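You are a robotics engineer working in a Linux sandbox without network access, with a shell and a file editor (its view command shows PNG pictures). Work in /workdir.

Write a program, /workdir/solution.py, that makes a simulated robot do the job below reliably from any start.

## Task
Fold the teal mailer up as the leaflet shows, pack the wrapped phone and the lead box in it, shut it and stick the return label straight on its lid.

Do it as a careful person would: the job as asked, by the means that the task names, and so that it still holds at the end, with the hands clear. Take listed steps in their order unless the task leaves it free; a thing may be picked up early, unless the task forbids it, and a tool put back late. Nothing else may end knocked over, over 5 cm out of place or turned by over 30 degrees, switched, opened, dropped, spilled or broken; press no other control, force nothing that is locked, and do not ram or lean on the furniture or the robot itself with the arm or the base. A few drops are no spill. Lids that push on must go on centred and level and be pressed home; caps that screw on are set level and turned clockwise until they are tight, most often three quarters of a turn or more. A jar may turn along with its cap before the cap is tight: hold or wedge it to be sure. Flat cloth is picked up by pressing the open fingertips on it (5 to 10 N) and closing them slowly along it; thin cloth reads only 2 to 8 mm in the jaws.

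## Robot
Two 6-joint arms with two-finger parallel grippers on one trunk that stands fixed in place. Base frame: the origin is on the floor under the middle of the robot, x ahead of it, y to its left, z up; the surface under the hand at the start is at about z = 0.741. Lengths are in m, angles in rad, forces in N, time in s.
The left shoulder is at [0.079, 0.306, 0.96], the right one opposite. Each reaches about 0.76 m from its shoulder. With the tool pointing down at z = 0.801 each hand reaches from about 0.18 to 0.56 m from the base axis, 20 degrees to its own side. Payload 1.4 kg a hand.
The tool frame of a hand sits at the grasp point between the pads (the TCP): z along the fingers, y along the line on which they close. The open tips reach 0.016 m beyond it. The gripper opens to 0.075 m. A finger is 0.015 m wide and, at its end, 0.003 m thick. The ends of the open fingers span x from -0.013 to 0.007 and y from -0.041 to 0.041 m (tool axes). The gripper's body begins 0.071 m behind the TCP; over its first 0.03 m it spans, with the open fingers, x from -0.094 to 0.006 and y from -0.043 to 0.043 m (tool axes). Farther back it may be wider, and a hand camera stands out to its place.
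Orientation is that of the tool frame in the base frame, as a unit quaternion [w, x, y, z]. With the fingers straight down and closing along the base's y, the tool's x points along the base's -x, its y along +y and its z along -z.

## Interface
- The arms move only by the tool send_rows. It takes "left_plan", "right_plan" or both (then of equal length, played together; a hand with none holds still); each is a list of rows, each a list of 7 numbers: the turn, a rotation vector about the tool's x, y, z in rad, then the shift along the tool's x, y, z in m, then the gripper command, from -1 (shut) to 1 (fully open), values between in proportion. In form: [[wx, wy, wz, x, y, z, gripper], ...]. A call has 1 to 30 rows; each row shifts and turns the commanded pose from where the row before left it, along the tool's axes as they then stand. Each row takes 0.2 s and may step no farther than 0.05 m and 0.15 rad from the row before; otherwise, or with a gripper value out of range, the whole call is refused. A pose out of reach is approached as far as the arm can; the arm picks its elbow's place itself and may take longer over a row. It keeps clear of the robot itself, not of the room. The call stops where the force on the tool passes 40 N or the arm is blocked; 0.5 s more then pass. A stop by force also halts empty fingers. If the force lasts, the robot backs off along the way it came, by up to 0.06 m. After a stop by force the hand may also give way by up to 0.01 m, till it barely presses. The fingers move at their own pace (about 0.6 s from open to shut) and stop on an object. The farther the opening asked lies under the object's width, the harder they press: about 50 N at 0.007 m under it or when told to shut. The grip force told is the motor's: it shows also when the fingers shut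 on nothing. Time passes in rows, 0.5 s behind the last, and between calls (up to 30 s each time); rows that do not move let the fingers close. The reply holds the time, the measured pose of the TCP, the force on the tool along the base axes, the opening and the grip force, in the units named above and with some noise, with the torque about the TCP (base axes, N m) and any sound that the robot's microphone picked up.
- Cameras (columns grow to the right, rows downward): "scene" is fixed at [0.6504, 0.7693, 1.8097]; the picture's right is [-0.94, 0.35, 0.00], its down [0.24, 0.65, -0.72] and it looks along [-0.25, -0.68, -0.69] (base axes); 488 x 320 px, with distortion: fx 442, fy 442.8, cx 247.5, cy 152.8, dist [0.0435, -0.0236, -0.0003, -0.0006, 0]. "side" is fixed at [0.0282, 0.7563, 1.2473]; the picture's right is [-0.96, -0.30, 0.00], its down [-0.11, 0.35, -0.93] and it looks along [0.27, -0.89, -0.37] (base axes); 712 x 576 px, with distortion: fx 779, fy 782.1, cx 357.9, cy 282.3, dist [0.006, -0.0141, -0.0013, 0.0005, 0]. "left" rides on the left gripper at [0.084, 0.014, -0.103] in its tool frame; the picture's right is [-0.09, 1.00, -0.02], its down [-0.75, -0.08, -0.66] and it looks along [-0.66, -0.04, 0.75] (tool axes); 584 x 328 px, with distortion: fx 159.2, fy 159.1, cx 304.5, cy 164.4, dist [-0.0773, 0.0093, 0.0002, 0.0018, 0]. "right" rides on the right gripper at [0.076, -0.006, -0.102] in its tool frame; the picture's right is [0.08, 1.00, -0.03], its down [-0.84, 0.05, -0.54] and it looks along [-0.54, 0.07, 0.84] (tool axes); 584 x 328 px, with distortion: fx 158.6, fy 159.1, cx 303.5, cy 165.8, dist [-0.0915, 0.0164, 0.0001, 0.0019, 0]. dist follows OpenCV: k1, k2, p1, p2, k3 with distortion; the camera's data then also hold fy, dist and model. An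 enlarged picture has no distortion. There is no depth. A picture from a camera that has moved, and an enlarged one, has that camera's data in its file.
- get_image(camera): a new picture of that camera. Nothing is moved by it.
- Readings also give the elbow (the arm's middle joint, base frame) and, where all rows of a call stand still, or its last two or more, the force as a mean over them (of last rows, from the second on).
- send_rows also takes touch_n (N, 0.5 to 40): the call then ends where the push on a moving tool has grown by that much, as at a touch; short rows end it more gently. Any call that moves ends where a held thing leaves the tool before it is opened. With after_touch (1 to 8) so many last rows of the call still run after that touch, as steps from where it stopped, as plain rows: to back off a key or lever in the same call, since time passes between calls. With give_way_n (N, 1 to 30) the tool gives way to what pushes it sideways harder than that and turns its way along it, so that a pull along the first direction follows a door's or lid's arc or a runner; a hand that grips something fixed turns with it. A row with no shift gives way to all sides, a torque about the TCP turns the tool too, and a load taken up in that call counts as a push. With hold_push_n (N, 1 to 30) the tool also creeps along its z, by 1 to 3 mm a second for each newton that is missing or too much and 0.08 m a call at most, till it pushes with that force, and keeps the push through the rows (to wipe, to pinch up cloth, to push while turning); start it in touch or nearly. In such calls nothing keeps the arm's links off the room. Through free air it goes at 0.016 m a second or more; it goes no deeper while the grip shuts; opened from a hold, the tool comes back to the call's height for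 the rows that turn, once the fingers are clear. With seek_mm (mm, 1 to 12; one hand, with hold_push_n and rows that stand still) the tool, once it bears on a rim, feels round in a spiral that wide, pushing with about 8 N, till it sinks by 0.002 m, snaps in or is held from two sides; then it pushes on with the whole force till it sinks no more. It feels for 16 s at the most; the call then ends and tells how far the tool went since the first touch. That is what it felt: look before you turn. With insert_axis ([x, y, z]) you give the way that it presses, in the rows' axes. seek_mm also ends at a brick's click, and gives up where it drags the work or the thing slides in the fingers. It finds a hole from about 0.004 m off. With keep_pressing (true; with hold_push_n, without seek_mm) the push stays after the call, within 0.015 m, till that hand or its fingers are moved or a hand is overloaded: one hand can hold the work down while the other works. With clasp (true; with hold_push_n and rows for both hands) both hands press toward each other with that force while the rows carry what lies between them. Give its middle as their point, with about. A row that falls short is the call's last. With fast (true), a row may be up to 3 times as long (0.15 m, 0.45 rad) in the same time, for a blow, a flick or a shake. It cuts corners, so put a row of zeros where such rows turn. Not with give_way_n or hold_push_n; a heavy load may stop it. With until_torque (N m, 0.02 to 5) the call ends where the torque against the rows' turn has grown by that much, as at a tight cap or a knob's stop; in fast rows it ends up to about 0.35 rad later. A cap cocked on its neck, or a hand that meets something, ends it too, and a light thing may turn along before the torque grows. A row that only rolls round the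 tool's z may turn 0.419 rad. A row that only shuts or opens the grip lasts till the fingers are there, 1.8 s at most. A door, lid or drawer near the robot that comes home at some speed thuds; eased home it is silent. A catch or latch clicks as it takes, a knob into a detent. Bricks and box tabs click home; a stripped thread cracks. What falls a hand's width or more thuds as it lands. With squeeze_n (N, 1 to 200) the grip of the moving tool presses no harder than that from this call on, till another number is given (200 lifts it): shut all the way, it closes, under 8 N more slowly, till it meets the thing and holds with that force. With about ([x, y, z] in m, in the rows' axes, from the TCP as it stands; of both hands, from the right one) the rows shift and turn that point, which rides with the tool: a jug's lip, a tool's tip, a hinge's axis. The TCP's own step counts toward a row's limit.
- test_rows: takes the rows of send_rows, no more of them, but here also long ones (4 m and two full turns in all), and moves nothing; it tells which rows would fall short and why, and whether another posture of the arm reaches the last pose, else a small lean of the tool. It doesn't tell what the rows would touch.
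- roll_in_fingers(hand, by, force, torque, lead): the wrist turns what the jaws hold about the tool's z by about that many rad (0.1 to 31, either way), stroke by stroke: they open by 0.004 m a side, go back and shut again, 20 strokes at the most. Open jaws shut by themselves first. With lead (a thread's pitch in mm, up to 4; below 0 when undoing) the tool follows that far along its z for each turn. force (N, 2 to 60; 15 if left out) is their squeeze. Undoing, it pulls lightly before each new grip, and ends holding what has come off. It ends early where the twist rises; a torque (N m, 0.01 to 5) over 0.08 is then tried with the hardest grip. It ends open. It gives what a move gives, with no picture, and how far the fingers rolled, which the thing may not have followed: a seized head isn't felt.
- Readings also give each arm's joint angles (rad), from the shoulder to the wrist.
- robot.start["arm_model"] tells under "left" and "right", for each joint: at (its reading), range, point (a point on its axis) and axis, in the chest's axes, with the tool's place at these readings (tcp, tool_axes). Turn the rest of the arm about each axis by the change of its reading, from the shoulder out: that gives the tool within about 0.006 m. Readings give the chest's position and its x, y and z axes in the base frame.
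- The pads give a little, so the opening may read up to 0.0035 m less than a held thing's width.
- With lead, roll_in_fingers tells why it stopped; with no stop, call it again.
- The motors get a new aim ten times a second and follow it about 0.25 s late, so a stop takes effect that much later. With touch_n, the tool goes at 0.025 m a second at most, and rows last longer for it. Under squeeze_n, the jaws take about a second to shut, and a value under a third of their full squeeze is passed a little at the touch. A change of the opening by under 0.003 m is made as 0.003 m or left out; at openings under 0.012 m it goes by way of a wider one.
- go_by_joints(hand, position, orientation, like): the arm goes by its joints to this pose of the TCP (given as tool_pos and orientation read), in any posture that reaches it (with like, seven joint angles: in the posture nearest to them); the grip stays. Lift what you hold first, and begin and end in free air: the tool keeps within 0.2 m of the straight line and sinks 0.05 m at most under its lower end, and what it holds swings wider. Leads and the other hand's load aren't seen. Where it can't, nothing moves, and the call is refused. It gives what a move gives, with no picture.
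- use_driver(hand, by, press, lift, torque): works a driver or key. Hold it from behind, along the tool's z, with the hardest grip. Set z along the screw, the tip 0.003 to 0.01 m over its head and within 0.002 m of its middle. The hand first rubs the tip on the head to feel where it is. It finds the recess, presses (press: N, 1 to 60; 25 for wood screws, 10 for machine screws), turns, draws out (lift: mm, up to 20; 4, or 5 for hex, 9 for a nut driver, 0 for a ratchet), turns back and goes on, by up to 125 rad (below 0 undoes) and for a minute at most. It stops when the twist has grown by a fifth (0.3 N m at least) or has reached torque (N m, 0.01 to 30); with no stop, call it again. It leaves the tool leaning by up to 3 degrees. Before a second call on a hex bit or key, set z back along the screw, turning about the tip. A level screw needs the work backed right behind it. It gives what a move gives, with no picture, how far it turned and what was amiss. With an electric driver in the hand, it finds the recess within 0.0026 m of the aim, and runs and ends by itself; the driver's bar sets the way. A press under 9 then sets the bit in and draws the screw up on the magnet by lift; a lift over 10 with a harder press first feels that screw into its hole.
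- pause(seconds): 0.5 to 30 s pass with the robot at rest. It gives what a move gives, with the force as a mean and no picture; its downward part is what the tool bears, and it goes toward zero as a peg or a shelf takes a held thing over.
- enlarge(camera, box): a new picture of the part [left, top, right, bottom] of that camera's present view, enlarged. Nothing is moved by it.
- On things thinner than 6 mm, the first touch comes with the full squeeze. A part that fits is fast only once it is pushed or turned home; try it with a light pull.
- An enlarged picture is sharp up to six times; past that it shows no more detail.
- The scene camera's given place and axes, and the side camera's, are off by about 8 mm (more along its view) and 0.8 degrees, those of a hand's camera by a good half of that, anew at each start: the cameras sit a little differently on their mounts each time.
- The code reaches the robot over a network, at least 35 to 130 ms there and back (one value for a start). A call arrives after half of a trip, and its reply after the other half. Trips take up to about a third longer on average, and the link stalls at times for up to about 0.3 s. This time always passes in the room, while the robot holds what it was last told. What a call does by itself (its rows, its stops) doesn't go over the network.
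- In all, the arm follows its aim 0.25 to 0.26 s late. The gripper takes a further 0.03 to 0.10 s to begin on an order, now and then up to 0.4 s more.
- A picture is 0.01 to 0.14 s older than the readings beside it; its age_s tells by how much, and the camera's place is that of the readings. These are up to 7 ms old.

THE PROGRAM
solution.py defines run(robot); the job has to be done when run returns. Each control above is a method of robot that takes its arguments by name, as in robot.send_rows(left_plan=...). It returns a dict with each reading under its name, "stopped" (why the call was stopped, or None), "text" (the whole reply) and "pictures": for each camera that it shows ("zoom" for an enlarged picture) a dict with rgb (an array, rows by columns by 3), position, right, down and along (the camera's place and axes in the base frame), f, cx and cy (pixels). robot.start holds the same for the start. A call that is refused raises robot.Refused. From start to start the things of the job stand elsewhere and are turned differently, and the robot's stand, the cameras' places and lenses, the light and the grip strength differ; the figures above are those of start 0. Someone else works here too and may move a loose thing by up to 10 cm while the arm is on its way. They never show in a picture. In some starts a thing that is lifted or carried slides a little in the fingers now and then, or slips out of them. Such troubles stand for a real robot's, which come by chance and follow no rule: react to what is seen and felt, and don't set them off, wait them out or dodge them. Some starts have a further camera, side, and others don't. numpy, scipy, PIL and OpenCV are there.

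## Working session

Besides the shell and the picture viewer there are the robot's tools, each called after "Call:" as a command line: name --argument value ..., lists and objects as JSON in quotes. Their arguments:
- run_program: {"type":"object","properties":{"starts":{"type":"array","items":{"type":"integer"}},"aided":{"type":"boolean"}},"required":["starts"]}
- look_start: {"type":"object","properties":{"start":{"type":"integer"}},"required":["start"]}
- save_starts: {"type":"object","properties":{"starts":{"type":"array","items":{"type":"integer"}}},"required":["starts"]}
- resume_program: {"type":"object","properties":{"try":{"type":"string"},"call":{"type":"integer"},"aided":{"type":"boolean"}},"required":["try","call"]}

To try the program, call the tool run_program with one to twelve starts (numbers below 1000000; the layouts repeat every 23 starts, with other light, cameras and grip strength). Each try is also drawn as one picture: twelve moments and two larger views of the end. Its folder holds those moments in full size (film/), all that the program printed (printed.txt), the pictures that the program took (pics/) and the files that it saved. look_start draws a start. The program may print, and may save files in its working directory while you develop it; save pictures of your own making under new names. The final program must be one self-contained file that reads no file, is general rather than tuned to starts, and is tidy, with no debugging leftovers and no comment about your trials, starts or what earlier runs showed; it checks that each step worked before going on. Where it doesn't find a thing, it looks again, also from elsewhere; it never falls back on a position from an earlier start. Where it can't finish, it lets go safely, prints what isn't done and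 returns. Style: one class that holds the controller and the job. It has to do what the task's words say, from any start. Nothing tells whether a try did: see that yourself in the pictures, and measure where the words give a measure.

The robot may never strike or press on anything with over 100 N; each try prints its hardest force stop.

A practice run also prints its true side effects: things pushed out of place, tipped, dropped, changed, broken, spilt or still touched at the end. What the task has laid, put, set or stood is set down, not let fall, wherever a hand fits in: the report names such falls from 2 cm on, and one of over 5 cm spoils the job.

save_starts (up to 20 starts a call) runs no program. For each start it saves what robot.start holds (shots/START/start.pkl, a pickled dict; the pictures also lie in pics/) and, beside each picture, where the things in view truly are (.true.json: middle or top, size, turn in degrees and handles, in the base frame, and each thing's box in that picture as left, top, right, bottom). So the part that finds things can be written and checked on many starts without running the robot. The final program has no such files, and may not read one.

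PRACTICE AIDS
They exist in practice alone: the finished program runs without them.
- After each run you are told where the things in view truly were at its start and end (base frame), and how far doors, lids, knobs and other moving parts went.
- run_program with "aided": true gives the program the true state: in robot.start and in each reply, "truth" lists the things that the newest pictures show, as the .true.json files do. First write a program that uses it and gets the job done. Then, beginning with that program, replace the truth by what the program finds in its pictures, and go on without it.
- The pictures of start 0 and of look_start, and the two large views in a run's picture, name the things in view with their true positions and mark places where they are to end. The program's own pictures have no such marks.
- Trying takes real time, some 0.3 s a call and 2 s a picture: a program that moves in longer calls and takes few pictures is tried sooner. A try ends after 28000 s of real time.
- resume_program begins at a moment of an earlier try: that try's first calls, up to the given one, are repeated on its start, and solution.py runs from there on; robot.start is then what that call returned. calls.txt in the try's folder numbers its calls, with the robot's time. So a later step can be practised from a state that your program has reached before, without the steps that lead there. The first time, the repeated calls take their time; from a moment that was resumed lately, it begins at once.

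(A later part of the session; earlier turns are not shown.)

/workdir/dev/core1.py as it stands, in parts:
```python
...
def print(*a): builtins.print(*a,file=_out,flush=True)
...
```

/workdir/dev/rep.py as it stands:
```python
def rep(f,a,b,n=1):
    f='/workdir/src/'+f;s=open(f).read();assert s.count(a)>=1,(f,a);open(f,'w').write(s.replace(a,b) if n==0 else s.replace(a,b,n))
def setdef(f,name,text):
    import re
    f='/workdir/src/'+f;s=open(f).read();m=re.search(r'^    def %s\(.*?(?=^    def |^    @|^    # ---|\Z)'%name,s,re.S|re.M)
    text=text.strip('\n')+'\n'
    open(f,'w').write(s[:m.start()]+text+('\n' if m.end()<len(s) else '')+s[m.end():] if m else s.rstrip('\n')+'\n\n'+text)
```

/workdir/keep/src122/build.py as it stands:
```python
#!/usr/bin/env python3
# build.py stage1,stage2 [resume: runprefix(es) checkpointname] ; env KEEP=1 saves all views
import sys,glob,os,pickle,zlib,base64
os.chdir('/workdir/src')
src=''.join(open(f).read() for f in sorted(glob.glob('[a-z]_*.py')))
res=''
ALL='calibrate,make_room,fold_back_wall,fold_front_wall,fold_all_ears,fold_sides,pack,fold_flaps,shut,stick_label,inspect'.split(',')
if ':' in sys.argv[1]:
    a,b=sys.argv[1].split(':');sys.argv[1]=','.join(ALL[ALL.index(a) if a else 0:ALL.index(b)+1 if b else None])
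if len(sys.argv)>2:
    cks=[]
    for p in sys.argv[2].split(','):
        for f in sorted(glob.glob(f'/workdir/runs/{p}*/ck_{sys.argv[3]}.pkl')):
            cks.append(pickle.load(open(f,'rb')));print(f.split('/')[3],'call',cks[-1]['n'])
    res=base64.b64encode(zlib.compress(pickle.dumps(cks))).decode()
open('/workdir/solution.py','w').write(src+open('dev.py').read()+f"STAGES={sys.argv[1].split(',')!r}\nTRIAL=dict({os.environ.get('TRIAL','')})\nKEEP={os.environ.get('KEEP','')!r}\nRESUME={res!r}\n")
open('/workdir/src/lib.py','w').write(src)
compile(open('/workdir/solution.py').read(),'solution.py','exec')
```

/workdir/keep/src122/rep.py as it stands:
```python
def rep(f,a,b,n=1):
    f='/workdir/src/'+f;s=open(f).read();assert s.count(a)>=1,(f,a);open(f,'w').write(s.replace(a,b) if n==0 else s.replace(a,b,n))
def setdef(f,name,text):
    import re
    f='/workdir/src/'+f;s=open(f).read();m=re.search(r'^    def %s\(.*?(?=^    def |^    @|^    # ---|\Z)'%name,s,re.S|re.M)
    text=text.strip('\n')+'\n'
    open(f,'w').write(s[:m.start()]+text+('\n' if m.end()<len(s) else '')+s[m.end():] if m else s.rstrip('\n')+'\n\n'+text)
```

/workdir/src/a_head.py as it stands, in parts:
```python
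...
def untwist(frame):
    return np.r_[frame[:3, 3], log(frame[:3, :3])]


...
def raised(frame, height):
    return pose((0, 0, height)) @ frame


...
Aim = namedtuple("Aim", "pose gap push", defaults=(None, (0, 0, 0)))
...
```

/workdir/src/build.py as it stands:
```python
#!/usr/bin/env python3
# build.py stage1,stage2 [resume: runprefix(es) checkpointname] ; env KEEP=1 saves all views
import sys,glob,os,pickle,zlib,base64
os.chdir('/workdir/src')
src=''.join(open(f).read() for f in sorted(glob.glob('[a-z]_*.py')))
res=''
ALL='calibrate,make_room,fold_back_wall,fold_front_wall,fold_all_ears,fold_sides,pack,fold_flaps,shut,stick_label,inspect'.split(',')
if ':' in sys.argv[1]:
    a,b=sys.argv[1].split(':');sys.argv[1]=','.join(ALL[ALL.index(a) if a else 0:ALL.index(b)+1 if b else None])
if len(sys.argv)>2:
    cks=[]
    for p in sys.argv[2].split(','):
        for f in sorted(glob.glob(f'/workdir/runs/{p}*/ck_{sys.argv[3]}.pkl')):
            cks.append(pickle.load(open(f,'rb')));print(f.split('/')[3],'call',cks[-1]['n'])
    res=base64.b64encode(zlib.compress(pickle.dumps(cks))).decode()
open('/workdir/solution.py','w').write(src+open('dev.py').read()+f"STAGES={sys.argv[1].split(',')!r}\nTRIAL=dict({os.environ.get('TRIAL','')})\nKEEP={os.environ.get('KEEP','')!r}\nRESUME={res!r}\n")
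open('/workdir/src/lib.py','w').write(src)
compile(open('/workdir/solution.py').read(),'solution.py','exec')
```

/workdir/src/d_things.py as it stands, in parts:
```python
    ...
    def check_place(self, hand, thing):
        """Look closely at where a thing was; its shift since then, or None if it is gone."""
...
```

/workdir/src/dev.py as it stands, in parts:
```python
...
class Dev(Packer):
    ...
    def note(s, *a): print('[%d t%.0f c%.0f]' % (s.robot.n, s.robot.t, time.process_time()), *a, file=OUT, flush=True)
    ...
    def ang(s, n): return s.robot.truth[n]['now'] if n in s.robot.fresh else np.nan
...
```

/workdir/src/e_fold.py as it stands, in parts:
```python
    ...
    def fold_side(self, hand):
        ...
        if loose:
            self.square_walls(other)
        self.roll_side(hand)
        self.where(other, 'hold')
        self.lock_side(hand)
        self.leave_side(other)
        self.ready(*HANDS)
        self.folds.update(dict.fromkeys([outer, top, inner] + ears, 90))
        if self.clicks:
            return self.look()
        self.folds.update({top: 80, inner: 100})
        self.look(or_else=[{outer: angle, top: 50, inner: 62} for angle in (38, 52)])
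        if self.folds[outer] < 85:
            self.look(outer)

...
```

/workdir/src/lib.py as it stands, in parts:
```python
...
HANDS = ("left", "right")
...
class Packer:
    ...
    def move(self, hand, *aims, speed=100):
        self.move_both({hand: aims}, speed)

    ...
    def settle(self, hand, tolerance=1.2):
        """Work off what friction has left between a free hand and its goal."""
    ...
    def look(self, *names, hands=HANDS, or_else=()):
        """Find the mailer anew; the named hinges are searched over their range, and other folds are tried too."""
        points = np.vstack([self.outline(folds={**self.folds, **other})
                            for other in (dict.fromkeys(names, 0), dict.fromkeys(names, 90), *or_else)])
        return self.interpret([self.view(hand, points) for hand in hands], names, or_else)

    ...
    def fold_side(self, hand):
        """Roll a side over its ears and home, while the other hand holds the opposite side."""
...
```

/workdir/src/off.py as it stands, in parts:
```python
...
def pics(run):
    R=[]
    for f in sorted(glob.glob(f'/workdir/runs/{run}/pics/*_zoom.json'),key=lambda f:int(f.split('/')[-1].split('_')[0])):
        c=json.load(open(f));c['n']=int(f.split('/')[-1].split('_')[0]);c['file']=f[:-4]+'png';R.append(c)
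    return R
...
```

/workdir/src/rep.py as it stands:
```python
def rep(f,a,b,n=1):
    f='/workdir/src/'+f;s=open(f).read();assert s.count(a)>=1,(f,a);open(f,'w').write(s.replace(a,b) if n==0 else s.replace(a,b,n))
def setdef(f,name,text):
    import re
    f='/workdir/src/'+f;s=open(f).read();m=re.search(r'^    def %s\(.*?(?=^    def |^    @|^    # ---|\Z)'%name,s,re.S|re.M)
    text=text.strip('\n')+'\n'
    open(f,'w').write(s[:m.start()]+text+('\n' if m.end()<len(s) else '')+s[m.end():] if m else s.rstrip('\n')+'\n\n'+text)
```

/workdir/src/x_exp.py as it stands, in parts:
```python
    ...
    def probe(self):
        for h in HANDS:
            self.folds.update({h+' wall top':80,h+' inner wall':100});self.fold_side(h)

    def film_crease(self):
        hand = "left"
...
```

```bash
cd /workdir; sed -n 908,916p runs/118_start40/calls.txt; grep -n "refused\|astray" runs/118_start40/out.txt | head; awk '/^\[(7[6-9]|8[0-9]|9[01])[0-9] |call (7[6-9]|8[0-9]|90)[0-9] /' runs/118_start40/out.txt | cut -c1-150 | tail -42
```

```text
908 1181.7 s send_rows
909 1183.7 s send_rows
910 1183.7 s enlarge
911 1183.8 s enlarge
912 1185.8 s pause
913 1190.1 s send_rows
914 1190.2 s enlarge
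915 1191.5 s send_rows
916 1192.5 s send_rows
28:[148 t170 c7] astray right True [-64.1 -70.  119.7]
29:[148 t170 c7] refused it found no way there; nothing moved
43:[166 t187 c8] astray left True [ 0.7 -0.4 -1.4]
44:[168 t190 c8] astray right True [  -2.5 -248.6  127.4]
290:[1141 t1519 c52] astray right True [  9.1  96.8 -25.1]
[773 t1029 c31]  (6,1,0) yaw 1 tilt 0 fw=86 low=90 lwt=78 liw=102
[773 t1029 c31] down l (86.7,-9.3,15.2) miss (-4,-7,-3) rot 1 F (-2,-5,20) gap 6.3 
[781 t1035 c31]  (6,1,0) yaw 1 tilt 0 fw=86 low=90 lwt=80 liw=100
[781 t1035 c31] down l (85.4,-11.6,13.1) miss (-6,-10,-5) rot 2 F (-1,-1,19) gap 6.1 
[789 t1042 c32]  (6,1,0) yaw 1 tilt 0 fw=86 low=90 lwt=82 liw=98
[789 t1042 c32] down l (87.1,-15.9,6.6) miss (-4,-14,-11) rot 3 F (-1,-1,25) gap 6.0 
[803 t1060 c32] look 554 0.65 [450. 162.] -95.4 err [1. 2.] -0.4 tilt 0 fw=82 bw=88 lwt=90(82) liw=90(98)
[805 t1064 c33] look 282 0.66 [449. 161.] -95.4 err [-0.  1.] -0.4 tilt 0 fw=83(84) bw=88(88) lwt=90(82) liw=90(98)
[805 t1064 c33] watch 2
[809 t1069 c33] look 250 0.58 [450. 160.] -95.6 err [-0.  1.] -0.6 tilt 0 fw=82(84) bw=88(88) lwt=90(82) liw=90(98)
[809 t1069 c33] watch 2
[822 t1087 c33] look 560 0.66 [431.  92.] -89.3 err [-0.  3.] -0.3 tilt 0 fw=87 bw=83 lwt=90(79) liw=90(100)
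[824 t1090 c33] look 313 0.73 [430.  91.] -89.3 err [-1.  2.] -0.3 tilt 0 fw=87(88) bw=83(83) lwt=90(79) liw=90(100)
[824 t1090 c33] watch 1
[826 t1092 c34] look 282 0.66 [430.  91.] -89.4 err [-1.  2.] -0.4 tilt 0 fw=87(88) bw=83(83) lwt=90(79) liw=90(100)
[826 t1092 c34] watch 2
[831 t1098 c34] set 9.0 l (89.4,9.1,8.0) miss (0,0,-1) rot 0 F (0,-1,-2) gap 20.2 fw=88 bw=83 lfe=90 lbe=90 low=90 lwt=79 liw=100 rfe=85
[836 t1105 c34] held l (89.1,6.3,4.0) miss (0,-3,-3) rot 1 F (-0,0,9) gap 6.0 fw=88 bw=84 lfe=90 lbe=90 low=90 lwt=80 liw=100 rfe=85
[837 t1105 c34] look 287 0.67 [429.  93.] -89.8 err [-1.  2.] 0.2 tilt 0 fw=87(88) bw=83(84) lwt=90(80) liw=90(100)
[846 t1118 c34]  (-0,-1,0) yaw -0 tilt 0 lwt=81 liw=99 row=90 rwt=11 riw=9
[846 t1118 c34] raised r (80.2,-6.9,94.9) miss (3,1,-2) rot 1 F (4,-2,2) gap 24.7 
[850 t1126 c35] look 285 0.67 [430.  94.] -90.2 err [2. 1.] -0.2 tilt 0 fw=87(88) bw=84(84) lwt=90(81) liw=90(99) row=45
[856 t1136 c35]  (1,-2,0) yaw 0 tilt 0 lwt=81 liw=99 row=90 rwt=48 riw=14
[856 t1136 c35] b55 r (53.8,-8.2,82.9) miss (-0,-0,1) rot 0 F (3,-2,2) gap 50.7 
[861 t1139 c35]  (-1,-2,0) yaw 0 tilt 0 lwt=82 liw=99 row=90 rwt=55 riw=10
[861 t1139 c35] j30 r (71.7,-6.5,68.3) miss (-1,2,2) rot 1 F (1,1,5) gap 30.3 
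[866 t1140 c35]  (-2,-2,0) yaw 0 tilt 0 lwt=82 liw=99 row=90 rwt=88 riw=7
[866 t1140 c35] j18 r (80.1,-6.4,57.4) miss (-2,2,3) rot 1 F (-1,2,8) gap 15.5 
[871 t1144 c35]  (-2,-2,0) yaw 0 tilt 0 fw=88 lwt=82 liw=98 row=90 rwt=83 riw=8
[871 t1144 c35] bent r (40.5,-9.2,63.1) miss (-5,-1,3) rot 1 F (3,-2,1) gap 55.9 
[871 t1144 c35] hold l (90.3,4.3,3.5) miss (3,-3,-3) rot 1 F (1,-2,13) gap 6.0 
  !! call 873 t1148 ['right_plan'] STOP stopped in row 4 (right hand): the held thing left the tool
[881 t1154 c35]  (-1,-1,0) yaw 1 tilt 0 fw=88 lwt=82 liw=98 row=90 rwt=85 riw=95
[881 t1154 c35] down r (88.8,-14.7,5.7) miss (-2,-13,-12) rot 3 F (-3,-0,11) gap 6.5 
[889 t1160 c35]  (-1,-1,0) yaw 1 tilt 0 fw=88 lwt=82 liw=98 row=90 rwt=86 riw=94
[889 t1160 c35] down r (88.1,-16.0,4.0) miss (-3,-14,-14) rot 3 F (-3,-0,15) gap 6.1 
[897 t1166 c35]  (-1,-1,0) yaw 1 tilt 0 fw=88 lwt=83 liw=98 row=90 rwt=88 riw=93
[897 t1166 c35] down r (88.7,-19.9,-0.2) miss (-2,-18,-18) rot 4 F (-5,-0,21) gap 5.8 
  !! call 898 t1168 ['right_plan']  heard: click, click
[911 t1184 c36] look 415 0.50 [431.  93.] -89.3 err [1. 2.] -0.3 tilt 0 fw=87 bw=84 lwt=90(82) liw=90(98)
[912 t1186 c36] == checkpoint fold_sides call 912
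[919 t1197 c37] grasp wrapped phone [  0.    0.  -12.    0.    3.1   0. ] 57.8
```

```bash
cd /workdir/src; python3 - <<'E'
from rep import *
rep('x_exp.py','''        for h in HANDS:
            self.folds.update({h+' wall top':80,h+' inner wall':100});self.fold_side(h)''','''        for h in HANDS:
            self.look();self.note([self.ang(g+p) for g in HANDS for p in (' outer wall',' wall top',' inner wall')])
            self.folds.update({h+' wall top':80,h+' inner wall':100});self.fold_side(h)
        self.look();self.note([self.ang(g+p) for g in HANDS for p in (' outer wall',' wall top',' inner wall')])''')
E
./build.py probe 126_start236 fail
```

```text
126_start236 call 781
```

Call:
resume_program --try "126_start236" --call 781 --aided true

```text
start 236: the program ran to its end; ended at 1121 s after 41 calls; force stops 0; side effects: none; picture: runs/133_start236/film.png
truly, at the start (base frame, m): teal mailer middle [0.282, -0.002, 0.741], turned -67.0 degrees; wrapped phone middle [0.457, 0.21, 0.749], turned -155.0 degrees; teal mailer inside top [0.285, -0.001, 0.742], turned -67.0 degrees; lead box middle [0.293, 0.234, 0.75], turned -77.0 degrees; return label middle [0.497, -0.329, 0.815], turned -93.0 degrees; teal mailer right outer wall middle [0.328, -0.113, 0.741], turned to -0.0 degrees (shut 90.0, open 0.0); teal mailer right wall top middle [0.34, -0.142, 0.741], turned to -0.0 degrees (shut 90.0, open 0.0); teal mailer right inner wall middle [0.352, -0.17, 0.741], turned to -0.0 degrees (shut 90.0, open 0.0); teal mailer right front ear middle [0.249, -0.139, 0.741], turned to -0.0 degrees (shut 90.0, open 0.0); teal mailer left lid wing middle [0.398, 0.16, 0.741], turned to -0.0 degrees (shut 90.0, open 0.0);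 teal mailer left back ear middle [0.315, 0.134, 0.741], turned to 0.0 degrees (shut 90.0, open 0.0); teal mailer right back ear middle [0.402, -0.074, 0.741], turned to -0.0 degrees (shut 90.0, open 0.0); teal mailer left wall top middle [0.223, 0.137, 0.741], turned to 0.0 degrees (shut 90.0, open 0.0); teal mailer left outer wall middle [0.235, 0.108, 0.741], turned to 0.0 degrees (shut 90.0, open 0.0); teal mailer left inner wall middle [0.211, 0.166, 0.741], turned to 0.0 degrees (shut 90.0, open 0.0); teal mailer front wall middle [0.204, -0.035, 0.741], turned to 0.0 degrees (shut 90.0, open 0.0)
truly, at the end (base frame, m): teal mailer middle [0.453, 0.067, 0.741], turned -85.0 degrees; wrapped phone middle [0.407, 0.389, 0.748], turned -90.0 degrees; teal mailer inside top [0.457, 0.068, 0.742], turned -85.0 degrees; lead box middle [0.306, 0.389, 0.75], turned -90.0 degrees; return label middle [0.497, -0.329, 0.815], turned -93.0 degrees; teal mailer left wall top middle [0.446, 0.156, 0.798], turned to 96.9 degrees (shut 90.0, open 0.0); teal mailer right wall top middle [0.461, -0.021, 0.798], turned to 96.8 degrees (shut 90.0, open 0.0); teal mailer left front ear middle [0.414, 0.153, 0.768], turned to 89.5 degrees (shut 90.0, open 0.0); teal mailer left lid wing middle [0.502, 0.176, 0.855], turned to -0.7 degrees (shut 90.0, open 0.0); teal mailer right front ear middle [0.429, -0.024, 0.768], turned to 89.5 degrees (shut 90.0, open 0.0); teal mailer right lid wing middle [0.52, -0.032, 0.855], turned to -1.1 degrees (shut 90.0, open 0.0); teal mailer left outer wall middle [0.445, 0.158, 0.77], turned to 89.6 degrees (shut 90.0, open 0.0); teal mailer right outer wall middle [0.461, -0.023, 0.77], turned to 89.6 degrees (shut 90.0, open 0.0); teal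 mailer left inner wall middle [0.446, 0.153, 0.77], turned to 83.5 degrees (shut 90.0, open 0.0); teal mailer right inner wall middle [0.461, -0.019, 0.77], turned to 83.5 degrees (shut 90.0, open 0.0); teal mailer left back ear middle [0.477, 0.158, 0.768], turned to 89.5 degrees (shut 90.0, open 0.0)
truly, parts that move: teal mailer right outer wall turns from 90 (shut) to 0 (open) degrees: -0 at the start, -0 to 90 on the way, 89.6 at the end; teal mailer right wall top turns from 90 (shut) to 0 (open) degrees: -0 at the start, -0 to 96.9 on the way, 96.8 at the end; teal mailer right inner wall turns from 90 (shut) to 0 (open) degrees: -0 at the start, -0 to 92.5 on the way, 83.5 at the end; teal mailer right front ear turns from 90 (shut) to 0 (open) degrees: -0 at the start, -0 to 89.6 on the way, 89.5 at the end; teal mailer left lid wing turns from 90 (shut) to 0 (open) degrees: -0 at the start, -0.7 to -0 on the way, -0.7 at the end; teal mailer left back ear turns from 90 (shut) to 0 (open) degrees: 0 at the start, 0 to 89.8 on the way, 89.5 at the end; teal mailer right back ear turns from 90 (shut) to 0 (open) degrees: -0 at the start, -0 to 89.5 on the way, 89.5 at the end; teal mailer left wall top turns from 90 (shut) to 0 (open) degrees: 0 at the start, 0 to 96.9 on the way, 96.9 at the end
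```

```bash
cd /workdir; cut -c1-190 runs/133_start236/out.txt
```

```text
[783 t1074 c1] look 548 0.66 [450.  65.] -85.3 err [0. 1.] -0.3 tilt 0 fw=90 bw=90
[783 t1074 c1] [89.6, 89.3, 91.1, 89.6, 89.1, 91.3]
[792 t1086 c1] look 223 0.53 [451.  66.] -84.9 err [1. 2.] 0.1 tilt 0 fw=90(90) bw=90(90) lwt=80(89) liw=100(91)
[792 t1086 c1] watch 1
[795 t1089 c1]  (1,1,0) yaw 0 tilt 0 fw=90 bw=90 lwt=97 liw=84 rwt=89
[795 t1089 c1] top l (89.9,-5.5,56.8) miss (2,-5,-2) rot 1 F (-1,-3,24) gap 0.0 
[800 t1096 c2] look 537 0.64 [450.  67.] -85.3 err [-0.  1.] -0.3 tilt 0 fw=90 bw=90
[802 t1096 c2] look 550 0.66 [450.  67.] -85.3 err [0. 1.] -0.3 tilt 0 fw=90 bw=90
[802 t1096 c2] [89.6, 96.9, 83.5, 89.6, 89.1, 91.3]
[811 t1108 c2] look 243 0.58 [451.  67.] -85.4 err [1. 1.] -0.4 tilt 0 fw=90(90) bw=90(90) rwt=80(89) riw=100(91)
[811 t1108 c2] watch 1
[814 t1111 c2]  (1,-0,0) yaw 0 tilt 0 fw=90 bw=90 lwt=97 liw=84 rwt=97 riw=84
[814 t1111 c2] top r (87.9,-4.8,53.6) miss (-0,-5,-5) rot 1 F (-0,1,21) gap 0.0 
[819 t1119 c3] look 559 0.67 [451.  67.] -85.3 err [1. 1.] -0.3 tilt 0 fw=90 bw=90
[821 t1119 c3] look 560 0.67 [451.  67.] -85.3 err [1. 0.] -0.3 tilt 0 fw=90 bw=90
[821 t1119 c3] [89.6, 96.9, 83.5, 89.6, 96.8, 83.5]
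[822 t1121 c3] == checkpoint probe call 822
```

```bash
cd /workdir; sed -n 110,135p runs/126_start128/out.txt | cut -c1-200; cat src/d_things.py
```

```text
[510 t802 c23] == checkpoint fold_sides call 510
[519 t816 c24] grasp wrapped phone [  0.    0.  -12.    0.    3.1   0. ] 57.8
[523 t820 c24] look 255 0.61 [441.  81.] -92.6 err [1. 1.] 0.4 tilt 0 fw=89 bw=90
[523 t820 c24] watch 2
[528 t827 c24] look 217 0.52 [441.  81.] -92.6 err [1. 1.] 0.4 tilt 0 fw=89(89) bw=90(89)
[528 t827 c24] watch 2
[529 t830 c24]  l (1.2,3.5,8.7) miss (1,-6,-4) rot 1 F (2,-3,1) gap 57.8 fw=89 bw=89 lfe=90 lbe=90 low=90 lwt=90 liw=90 rfe=90 rbe=90 row=90 riw=92
[534 t836 c24] things retu (573,-325) 156 err (-2,-2) 0 wrap (443,80) -94 err (-2,-3) -1 lead (307,400) 90 err (2,7) 1
[539 t843 c25] look 443 0.53 [439.  84.] -92.9 err [3. 3.] 0.1 tilt 0 fw=89 bw=90
[539 t843 c25] room 6
  !! call 546 t854 ['left_plan'] STOP stopped in row 4 (left hand): the force on the tool passed its limit at 40 N (the readings are from after the stop)
[546 t854 c25] DISTURBED a hand met something
[555 t866 c26] look 485 0.58 [438.  82.] -92.4 err [1. 1.] 0.6 tilt 0 fw=89 bw=90
[555 t866 c26] things retu (573,-325) 156 err (-2,-2) 0 wrap (443,80) -94 err (-2,-3) -1 lead (307,398) 89 err (50,44) -5
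[559 t869 c26] look 475 0.57 [438.  82.] -92.5 err [1. 1.] 0.5 tilt 0 fw=89 bw=90
[559 t869 c26] room -inf
[571 t887 c27] grasp lead box [  0.    0.  -15.    3.1   0.    0. ] 45.0
[574 t890 c27] look 259 0.62 [437.  81.] -92.5 err [1. 0.] 0.5 tilt 0 fw=89 bw=90
[574 t890 c27] watch 1
[577 t895 c27] look 223 0.53 [437.  81.] -92.4 err [1. 0.] 0.6 tilt 0 fw=89(89) bw=90(89)
[577 t895 c27] watch 1
[578 t898 c27]  l (-2.7,8.3,29.0) miss (-3,-1,0) rot 1 F (2,-4,1) gap 45.0 fw=89 bw=89 low=90 lwt=90 liw=90 rfe=90 rbe=90 row=90 rwt=88 riw=92
[583 t904 c27] things retu (573,-325) 156 err (-2,-2) 0 wrap (443,80) -94 err (-2,-3) -1 lead (443,83) -95 err (-1,4) -1
[588 t911 c28] look 452 0.54 [438.  82.] -92.5 err [2. 1.] 0.5 tilt 0 fw=89 bw=90
[588 t911 c28] room 12
[589 t913 c28] == checkpoint pack call 589

    # ------------------------------------------------------------ loose things

    def spot(self, views, thing, around, half):
        """Poses of whatever looks like a thing's top, in a square around a point at that height."""
        steps = np.arange(-half, half + 1.0)
        grid = np.dstack([*np.meshgrid(steps, steps), np.zeros((len(steps),) * 2)]) + around
        rgb = np.max([self.sample(view.rgb, self.project(view, grid), 0) for view in views], axis=0)
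        rgb = cv2.GaussianBlur(rgb, (0, 0), 0.7)
        mask = cv2.morphologyEx(thing.mark(rgb), cv2.MORPH_OPEN, np.ones((3, 3), np.uint8))
        found = []
        for contour in cv2.findContours(mask, cv2.RETR_LIST, cv2.CHAIN_APPROX_SIMPLE)[0]:
            middle, size, angle = cv2.minAreaRect(contour)
            misfit = (abs(np.sort(size)[::-1] - thing.mark_size) / np.sqrt(thing.mark_size)).max()
            if misfit < 1.7 and -cv2.contourArea(contour, True) > 0.55 * np.prod(size):
                place = around + np.r_[np.subtract(middle, half), 0]
                found.append((misfit, pose(place, rz(angle + 90 * (size[1] > size[0])))))
        return [top for _, top in sorted(found, key=lambda pair: pair[0])]

    def survey(self, hand, things, rejected=()):
        """Look from one place after another till each thing has shown twice at a spot that is not a rejected one."""
        sightings = {thing: [] for thing in things}
        for looker, (x, y, height, out, back, roll) in product((hand, OTHER[hand]), LOOKOUTS):
            sign, table, height = SIDE[looker], self.box[2, 3] - CARD, height + things[0].size[2]
            axes = rz(-90) @ ry(sign * out) @ rx(back) @ rz(sign * roll) @ DOWN
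            self.fly(looker, Aim(pose((x, -sign * y, table + height), axes), 0), height)
            views = [self.view(looker, corner=corner) for corner in product((-1, 1), repeat=2)]
            for thing, before in list(sightings.items()):
                found = self.spot(views, thing, np.array([500, -sign * 230, table + thing.size[2]]), 340)
                found = [top for top in found if all(norm((top - old)[:2, 3]) > 25 for old in rejected)]
                again = [top for top in found if any(norm((top - old)[:2, 3]) < 14 for old in before)]
                before += found
                if again:
                    self.places[thing] = again[0]
                    del sightings[thing]
            if not sightings:
                return
        raise Unfinished("the " + " and the ".join(thing.name for thing in sightings) + " could not be found")

    def check_place(self, hand, thing):
        """Look closely at where a thing was; its shift since then, or None if it is gone."""
        old = self.places[thing]
        view = self.view(hand, apply(old, lattice((-100, -80, 0), (100, 80, 0), 100)))
        found = self.spot([view], thing, old[:3, 3], 150)
        if not found:
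            return None
        turn = wrap(heading(found[0]) - heading(old), 180)
        self.places[thing] = pose(found[0][:3, 3], rz(heading(old) + turn))
        return norm((found[0] - old)[:2, 3]) + abs(turn)

    def plan_grasp(self, thing, goal):
        """The best way to carry a thing: its cost, the hand's pose against the thing, and the thing's last pose."""
        top, options = self.places[thing], []
        other = LEAD_BOX if thing is PHONE else PHONE
        for flip, pitch, tilt in product((0, 180), (0, -15, 15, -30, 30), (0, -10, 10)):
            grasp = pose((0, 0, 5 + abs(tilt) / 3 - thing.size[2]), rz(flip) @ rx(180 + tilt) @ ry(pitch))
            cost = self.shortfall("left", top @ grasp) + abs(pitch) / 30 + abs(tilt) / 5
            if cost < 12:
                for end in (goal, goal @ pose(axes=rz(180))):
                    turn = abs(heading(inv(top) @ end))
                    options.append((cost + self.shortfall("left", end @ grasp) + turn / 200, grasp, end))
        shifted = [(cost + abs(shift) / 20, pose((shift, 0, 0)) @ grasp, end)
                   for cost, grasp, end in options for shift in (0, -15, 15, -28, 28)]
        bulks = [self.bulk(Aim(top @ grasp, thing.size[1] + 17)) for _, grasp, _ in shifted]
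        cramped = [max(0, 8 - clearance(bulk, self.places[other], other.size)) for bulk in bulks]
        return min([(cost + tight / 2, *rest) for (cost, *rest), tight in zip(shifted, cramped)],
                   key=lambda option: option[0], default=(np.inf, None, None))

    def slide_into_reach(self, thing):
        """Slide a thing that lies too far or too near to be grasped, with the fingertips on its top."""
        top = self.places[thing]
        away = (top[:3, 3] - self.arms["left"].points[0]) * (1, 1, 0)
        bearing = np.degrees(np.arctan2(away[1], away[0]))
        spots = [pose(top[:3, 3], rz(bearing - 90) @ rx(lean) @ rz(roll) @ DOWN)
                 for roll, lean in product((-90, 0, 90), (*range(20, 60, 5), 0, -20, -40))]
        spot = min(spots, key=lambda frame: round(sum(self.shortfall("left", raised(frame, w)) for w in (0, 30))))
        shift = pose((70, 0, 0) if norm(away) < 300 else -away / norm(away) * np.clip(norm(away) - 470, 50, 130))
        self.fly("left", Aim(raised(spot, 25), 0), 70)
        self.move("left", spot, Aim(spot, 0, (0, 0, -7)), Aim(shift @ spot, 0, (0, 0, -7)), shift @ spot,
                  raised(shift @ spot, 60), speed=50)
        self.survey("left", [thing])

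    def holds(self, thing):
        return abs(self.opening("left") - thing.size[1]) < 11

    def approach(self, thing, goal):
        """Bring the open hand over a thing; the grasp and the thing's last pose as planned, or None."""
        hand, hidden = "left", False
        for _ in range(5):
            top = self.places[thing]
            _, grasp, end = self.plan_grasp(thing, goal)
            if grasp is None:
                self.slide_into_reach(thing)
                continue
            self.fly(hand, Aim(top @ grasp @ pose((10, 0, -70)), OPEN), 110)
            shift = self.check_place(hand, thing)
            if shift is None and not hidden:
                self.survey(hand, [thing])
                hidden = norm((top - self.places[thing])[:2, 3]) < 14
            elif shift is None or shift < 20:
                return grasp, end
        return None

    def pick_up(self, thing, goal):
        """Lift a thing just clear of the other one; the hand's pose against the thing at its goal, or None."""
        hand, plan = "left", self.approach(thing, goal)
        if plan is None:
            return None
        grasp, end = plan
        spot = self.places[thing] @ grasp
        self.move(hand, Aim(raised(spot, 30), thing.size[1] + 17))
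        self.settle(hand, 2)
        self.move(hand, spot, speed=50)
        self.squeeze(hand, thing.squeeze, thing.size[1] - 18)
        self.wait(0.5)
        self.note('grasp', thing.name, untwist(grasp), self.opening(hand))
        if self.holds(thing):
            self.arms[hand].source = spot
            self.move(hand, raised(spot, LOW_CARRY), speed=120)
        if self.holds(thing):
            return inv(goal) @ end @ grasp
        self.open_and_find(thing)
        return None

    def open_and_find(self, thing):
        """Open and lift the left hand, and see where a thing lies now."""
        self.release("left", OPEN)
        spot = raised(self.arms["left"].goal, max(0, self.box[2, 3] + 90 - self.arms["left"].goal[2, 3]))
        self.move("left", spot, spot @ pose((15, 0, 0)))
        if self.check_place("left", thing) is None:
            self.survey("left", [thing])

    def bring(self, thing, spot, height=LOW_CARRY):
        """Take the held thing over a place of the hand; False, with the thing found anew, if it has slipped out."""
        self.move("left", *[raised(frame, self.box[2, 3] + height + 5 - frame[2, 3])
                            for frame in (self.arms["left"].goal, spot)], speed=120)
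        self.settle("left", 2)
        if self.holds(thing):
            return True
        self.open_and_find(thing)
        return False

    def set_down(self, thing, goal, hold, slant=np.eye(4)):
        """Lower the held thing to its goal, let it go, and see where it lies."""
        hand = "left"
        self.move(hand, goal @ hold, speed=60)
        self.where(hand)
        self.release(hand, min(OPEN, max(self.opening(hand), PHONE.size[1]) + 8))
        self.move(hand, raised(goal @ hold, 20), raised(slant @ goal @ hold, 80), speed=80)
        self.places[thing] = pose(goal[:3, 3], rz(heading(goal)))
        self.open_and_find(thing)

    def carry(self, thing, goal):
        """Move a thing to another place on the table."""
        hold = self.pick_up(thing, goal)
        if hold is not None and self.bring(thing, goal @ hold):
            self.set_down(thing, goal, hold)

    def put_in(self, thing, level):
        """Lay a thing on a level in the mailer: turned beside it, and front edge first to keep clear of the lid."""
        _, width, height = thing.size
        goal = self.box @ pose((0, PACKED - width / 2, level + 1), rx(13)) @ pose((0, width / 2, height))
        beside, slant = (self.box @ pose((u, -28, 0)) @ inv(self.box) for u in (-250, 0))
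        if thing is LEAD_BOX and self.trial('askew'): goal = self.box @ pose((12, -16, 0)) @ inv(self.box) @ goal; slant = np.eye(4)  # dev
        if thing is PHONE and self.trial('askewp'): goal = self.box @ pose((-13, -4, 0)) @ inv(self.box) @ goal  # dev
        hold = self.pick_up(thing, goal)
        if hold is None:
            return
        source = self.arms["left"].source @ inv(hold)
        for offset, height in ((beside, LOW_CARRY), (slant, HIGH_CARRY)):
            if not self.bring(thing, offset @ goal @ hold, height):
                return
            if self.has_moved("right"):
                if self.bring(thing, source @ hold, height):
                    self.set_down(thing, source, hold)
                return
        self.set_down(thing, goal, hold, slant)

    def nudge(self, thing):
        """Slide a thing that lies too near a wall of the mailer to its place, with the fingertips on its top."""
        def pad(place, above=0, push=(0, 0, 0)):
            return Aim(self.box @ pose(place + (0, 6, above), axes), 0, self.box[:3, :3] @ push)

        start, axes = (inv(self.box) @ self.places[thing])[:3, 3], ry(-20) @ rx(20) @ rz(-90) @ DOWN
        end, down = np.array([0, PACKED, start[2]]), np.array([0, 0, -4])
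        self.fly("left", pad(start - (0, 15, 0), 45), 90)
        self.settle("left")
        self.watch("right")
        self.peek('nudge', thing.name)
        self.move("left", pad(start, 2), pad(start, 0, down), pad(end, 0, down + 3 * (end - start) / norm(end - start)),
                  pad(end), pad(end, 12), speed=30)
        self.peek('nudged', 'wrapped phone', thing.name)
        self.move("left", self.at("left", 0, -22, 90, 0, 13, 90))
        self.open_and_find(thing)

    def clear_away(self, left):
        """Set the phone and the lead box down beyond a line on the left."""
        self.survey("left", [PHONE, LEAD_BOX])
        front = np.clip(self.box[0, 3] - 70, 310, 420)
        spots = lattice((front, left + 75, self.box[2, 3] - CARD), (front + 100, left + 175, self.box[2, 3] - CARD), 20)
        for _ in range(7):
            plans = []
            for thing, other in ((PHONE, LEAD_BOX), (LEAD_BOX, PHONE)):
                top = self.places[thing]
                if footprint(top, thing.size)[:, 1].min() < left - 10 or top[0, 3] > 560:
                    goals = [pose(spot + (0, 0, thing.size[2]), rz(90)) for spot in spots]
                    taken = np.vstack([footprint(self.places[other], other.size), self.outline()])
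                    goal = min(goals, key=lambda goal: 20 * max(0, 35 - clearance(taken, goal, thing.size))
                               + goal[1, 3] + abs(goal[0, 3] - front - 100 * (thing is PHONE)) / 2)
                    plans.append((self.plan_grasp(thing, goal)[0] + top[0, 3] / 200, thing, goal))
            if not plans:
                return
            self.carry(*min(plans, key=lambda plan: plan[0])[1:])
            self.things()
        raise Unfinished("the phone and the lead box could not be moved off the blank")
```

```bash
cd /workdir; sed -n 539,548p runs/126_start128/calls.txt; dev/T <<'E'
P=pics('126_start128')
n=0;rows=[l.split() for l in open('/workdir/runs/126_start128/calls.txt')]
E=[int(r[0]) for r in rows if r[-1]=='enlarge']
print(len(E),len(P))
for c,p in zip(E,P):
    if 530<c<572: print(c,p['n'],np.round(p['position'],3)*1000)
E
sed -n 183,206p src/c_see.py
```

```text
539 843.1 s enlarge
540 847.9 s send_rows
541 848.1 s enlarge
542 849.6 s send_rows
543 850.6 s send_rows
544 851.7 s send_rows
545 852.8 s send_rows
546 854.1 s send_rows
547 855.1 s send_rows
548 856.4 s send_rows
200 200
534 587 [380.  -8. 948.]
538 591 [275. 322. 970.]
539 592 [ 249. -117.  990.]
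541 594 [323. 492. 930.]
554 608 [273. 319. 972.]
555 609 [ 244. -111.  984.]
558 612 [272. 316. 971.]
559 613 [ 245. -115.  984.]
561 615 [325. 490. 931.]
564 618 [270. 451. 930.]
    def look(self, *names, hands=HANDS, or_else=()):
        """Find the mailer anew; the named hinges are searched over their range, and other folds are tried too."""
        points = np.vstack([self.outline(folds={**self.folds, **other})
                            for other in (dict.fromkeys(names, 0), dict.fromkeys(names, 90), *or_else)])
        return self.interpret([self.view(hand, points) for hand in hands], names, or_else)

    def has_moved(self, hand):
        """Whether a hand that overlooks the mailer sees it elsewhere than it was."""
        box, folds = self.box, self.folds
        seen = self.look(hands=[hand]).box
        self.box, self.folds = box, folds
        self.note('watch %.0f' % distance(box, seen))
        return distance(box, seen) > 13

    def watch(self, hand):
        if self.has_moved(hand):
            raise Disturbed("the mailer was moved")

    def interpret(self, views, names, or_else=()):
        def improve(best, boxes, folds, reaches=(16, 10, 6, 4, 3)):
            for box in boxes:
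                state = self.fit(views, box, folds, free, reaches=reaches)
                state.merit = self.support(views, state.box, state.folds) + 150 * state.share
                best = state if best is None or state.merit > best.merit else best
```

```bash
cd /workdir; dev/P 126_start128 a 3 450 594 615 618; sed -n 549,566p runs/126_start128/calls.txt | tr '\n' ';'
```

```text
549 857.4 s send_rows;550 858.6 s send_rows;551 860.1 s send_rows;552 864.0 s send_rows;553 865.6 s send_rows;554 865.7 s enlarge;555 865.9 s enlarge;556 867.6 s send_rows;557 869.1 s send_rows;558 869.2 s enlarge;559 869.4 s enlarge;560 873.9 s send_rows;561 874.0 s enlarge;562 875.3 s send_rows;563 877.0 s send_rows;564 877.1 s enlarge;565 878.6 s send_rows;566 879.6 s send_rows;
```

View /workdir/view/a.png

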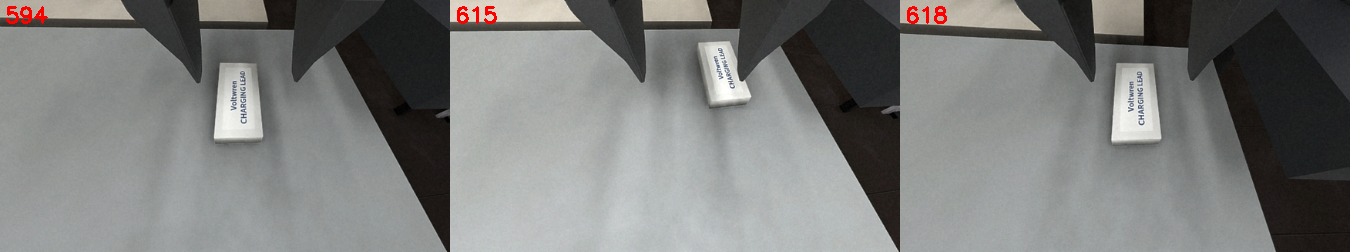

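```bash
cd /workdir/src; python3 - <<'E'
from rep import *
rep('d_things.py','''        """Bring the open hand over a thing; the grasp and the thing's last pose as planned, or None."""''','''        """Bring the open hand just over a thing; where to grasp, and the hand's pose against the goal, or None."""''')
rep('d_things.py','''            elif shift is None or shift < 20:
                return grasp, end
        return None
''','''            elif shift is None or shift < 20:
                spot = self.places[thing] @ grasp
                self.move(hand, Aim(raised(spot, 30), thing.size[1] + 17))
                self.settle(hand, 2)
                shift = self.check_place(hand, thing)
                self.note('last look', thing.name, shift)
                if shift is None or shift < 20:
                    return spot, inv(goal) @ end @ grasp
        return None
''')
rep('d_things.py','''        grasp, end = plan
        spot = self.places[thing] @ grasp
        self.move(hand, Aim(raised(spot, 30), thing.size[1] + 17))
        self.settle(hand, 2)
''','''        spot, hold = plan
''')
rep('d_things.py','''thing.name, untwist(grasp), self''','''thing.name, self''')
rep('d_things.py','''            return inv(goal) @ end @ grasp
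        self.open_and_find''','''            return hold
        self.open_and_find''')
rep('e_fold.py','''        if self.clicks:
            return self.look()''','''        if self.clicks >= TABS:
            return self.look()''')
rep('e_fold.py','''            if self.clicks:
                break''','''            if self.clicks >= TABS:
                break''')
E
grep -n "^[A-Z_, ]* = " a_head.py | cut -c1-150; cd ..; for s in 243 231 252 242 128 115; do echo "=== $s"; grep "DISTURBED\|MISREAD\|TRIAL\|nudg\|room \|hanging" runs/126_start$s/out.txt | grep -v checkp | cut -c1-160; done
```

```text
112:HANDS = ("left", "right")
113:SIDE = {"left": -1, "right": 1}
114:OTHER = {"left": "right", "right": "left"}
115:JOINTS = [0, 1, 3, 4, 5, 6]
116:TIP = pose((0, 0, 16))
117:WRIST = (-44, 0, -182)
118:OPEN = 75
119:STAND = pose((0, 0, 850)), (286, 720, 850)  # the top and the size of what the arms stand on
120:STRETCHED = 0.55  # the elbow's angle where the arm is all but straight
121:DOWN = np.array([[0., -1, 0], [-1, 0, 0], [0, 0, -1]])  # in u, v, w: the camera toward the robot
122:STIFFNESS = np.array([80, 80, 80, 10, 10, 10]) * 1e3  # N mm / rad
123:DEAD_BAND = np.array([7, 19, 13, 12, 14, 13]) * 1e-3  # rad by which friction holds a joint back
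124:LAG = np.array([0, 0, 0, 0.45, 0.45, 0.45])  # rows by which the wrist trails the other joints
125:LINK_MASS = np.array([1.47, 0.98, 0.47, 0.4, 0.6])
127:ERROR_SIZE = np.array([[0.03] * 6, [0.003] * 3 + [0.02] * 3, [0.008] * 6, [0.002] * 6,
131:POSTURES = [(130, 60, 150, 20, 0, 0), (190, 20, 75, 10, 0, 30), (60, 40, 110, -5, 5, 0), (0, 70, 130, 10, 30, -15),
147:FINGER = shape_finger()
148:HAND_BODY = np.vstack([lattice((-98, -41, -108), (6, 41, -86), 25), lattice((-70, -26, -210), (-18, 26, -130), 26),
156:CARD = 0.75  # half the card's thickness
157:EAR_FOLD = 77  # an ear that is folded less than this stands in the way of its side
159:AJAR = [{"lid": lid, "tuck flap": tuck} for lid, tuck in (*product((35, 55), (45, 75)), (70, 102), (79, 98))]
195:PANELS = cut_blank()
196:NAMES = list(PANELS)
220:CHART = draw_blank()
221:CARRIES = np.array([[hangs_on(name, other) for name in NAMES] for other in NAMES])
248:EDGES = sample_edges()
283:PHONE = Thing("wrapped phone", (138, 58, 17), pink, (141, 64), 20)
284:LEAD_BOX = Thing("lead box", (85, 45, 20), printed, (58, 17), 8)
285:LABEL = Thing("return label", (90, 60, 75), white, (88, 58), 15)
286:LOW_CARRY, HIGH_CARRY = 35, 80  # how high a thing is carried: over the other one, over the mailer's walls
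287:PACKED = 11  # the v of what lies in the mailer: toward the back, out of the tuck flap's way
288:LABEL_SEAT = pose((20, 0, 57))  # on the shut mailer
290:LOOKOUTS = [(320, 170, 150, -25, 0, 90), (410, 250, 180, -25, 10, 105), (290, 350, 190, -5, 10, 105),
=== 243
[585 t907 c28] room 8
[585 t907 c28] TRIAL askew
[615 t949 c30] room -2
[621 t957 c30] nudge (2,-2,0) yaw -1 tilt 0 lb(9,-13,27) fw=89 bw=89
[624 t962 c30] nudged (2,-2,0) yaw -1 tilt 0 wp(-1,4,9) lb(1,17,27) fw=89 bw=89
[644 t982 c32] room 28
[823 t1262 c43] hanging 20 0.80 [-5.1  0.6] -0.4 gap 0.3 label (17,3,84) 2 tilt 29 [0.804, 0.845] lid (3,-4,56) 91.3
[824 t1262 c43] TRIAL blind
[828 t1264 c43] hanging 20 0.93 [-6.4  0.3] 0.4 gap 0.3 label (17,3,84) 2 tilt 29 [0.804, 0.845] lid (3,-4,56) 91.3
=== 231
[536 t843 c26] room 8
[566 t885 c28] room 8
[749 t1166 c39] hanging 20 0.90 [-5.9 -1.1] -2.1 gap 0.4 label (13,3,90) -2 tilt 27 [0.805, 0.844] lid (2,-2,56) 91.5
=== 252
[661 t972 c29] room 3
[661 t972 c29] TRIAL askew
[696 t1019 c30] room -1
[707 t1031 c31] nudge (3,0,0) yaw -0 tilt 0 lb(9,-8,28) fw=89 bw=89
[710 t1036 c31] nudged (3,0,0) yaw -0 tilt 0 wp(0,7,9) lb(2,20,28) fw=89 bw=89
[736 t1060 c32] room 21
[907 t1329 c42] hanging 20 0.91 [3.  4.9] -1.1 gap 0.3 label (23,10,88) 0 tilt 28 [0.8, 0.841] lid (3,-1,56) 91.5
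=== 242
[604 t886 c27] room 8
[637 t931 c29] room 11
[828 t1209 c40] hanging 20 0.85 [1.5 1.7] 0.6 gap 0.4 label (22,8,88) 1 tilt 28 [0.815, 0.855] lid (1,-1,56) 91.5
=== 128
[539 t843 c25] room 6
[546 t854 c25] DISTURBED a hand met something
[559 t869 c26] room -inf
[588 t911 c28] room 12
[731 t1144 c38] hanging 20 0.92 [-3.  3.] 0.7 gap 0.2 label (18,4,89) 2 tilt 28 [0.809, 0.849] lid (3,-2,56) 91.5
=== 115
[620 t915 c27] room 9
[620 t915 c27] TRIAL askew
[648 t953 c28] room -1
[659 t965 c29] nudge (1,-0,0) yaw 0 tilt 0 lb(14,-10,27) fw=89 bw=89
[662 t970 c29] nudged (1,-0,0) yaw 0 tilt 0 wp(2,9,9) lb(-0,18,27) fw=89 bw=89
[671 t982 c29] room 25
[853 t1255 c41] hanging 20 0.88 [-0.4 -4.9] -0.2 gap 0.3 label (19,-1,91) 1 tilt 28 [0.812, 0.853] lid (1,-1,56) 91.5
```

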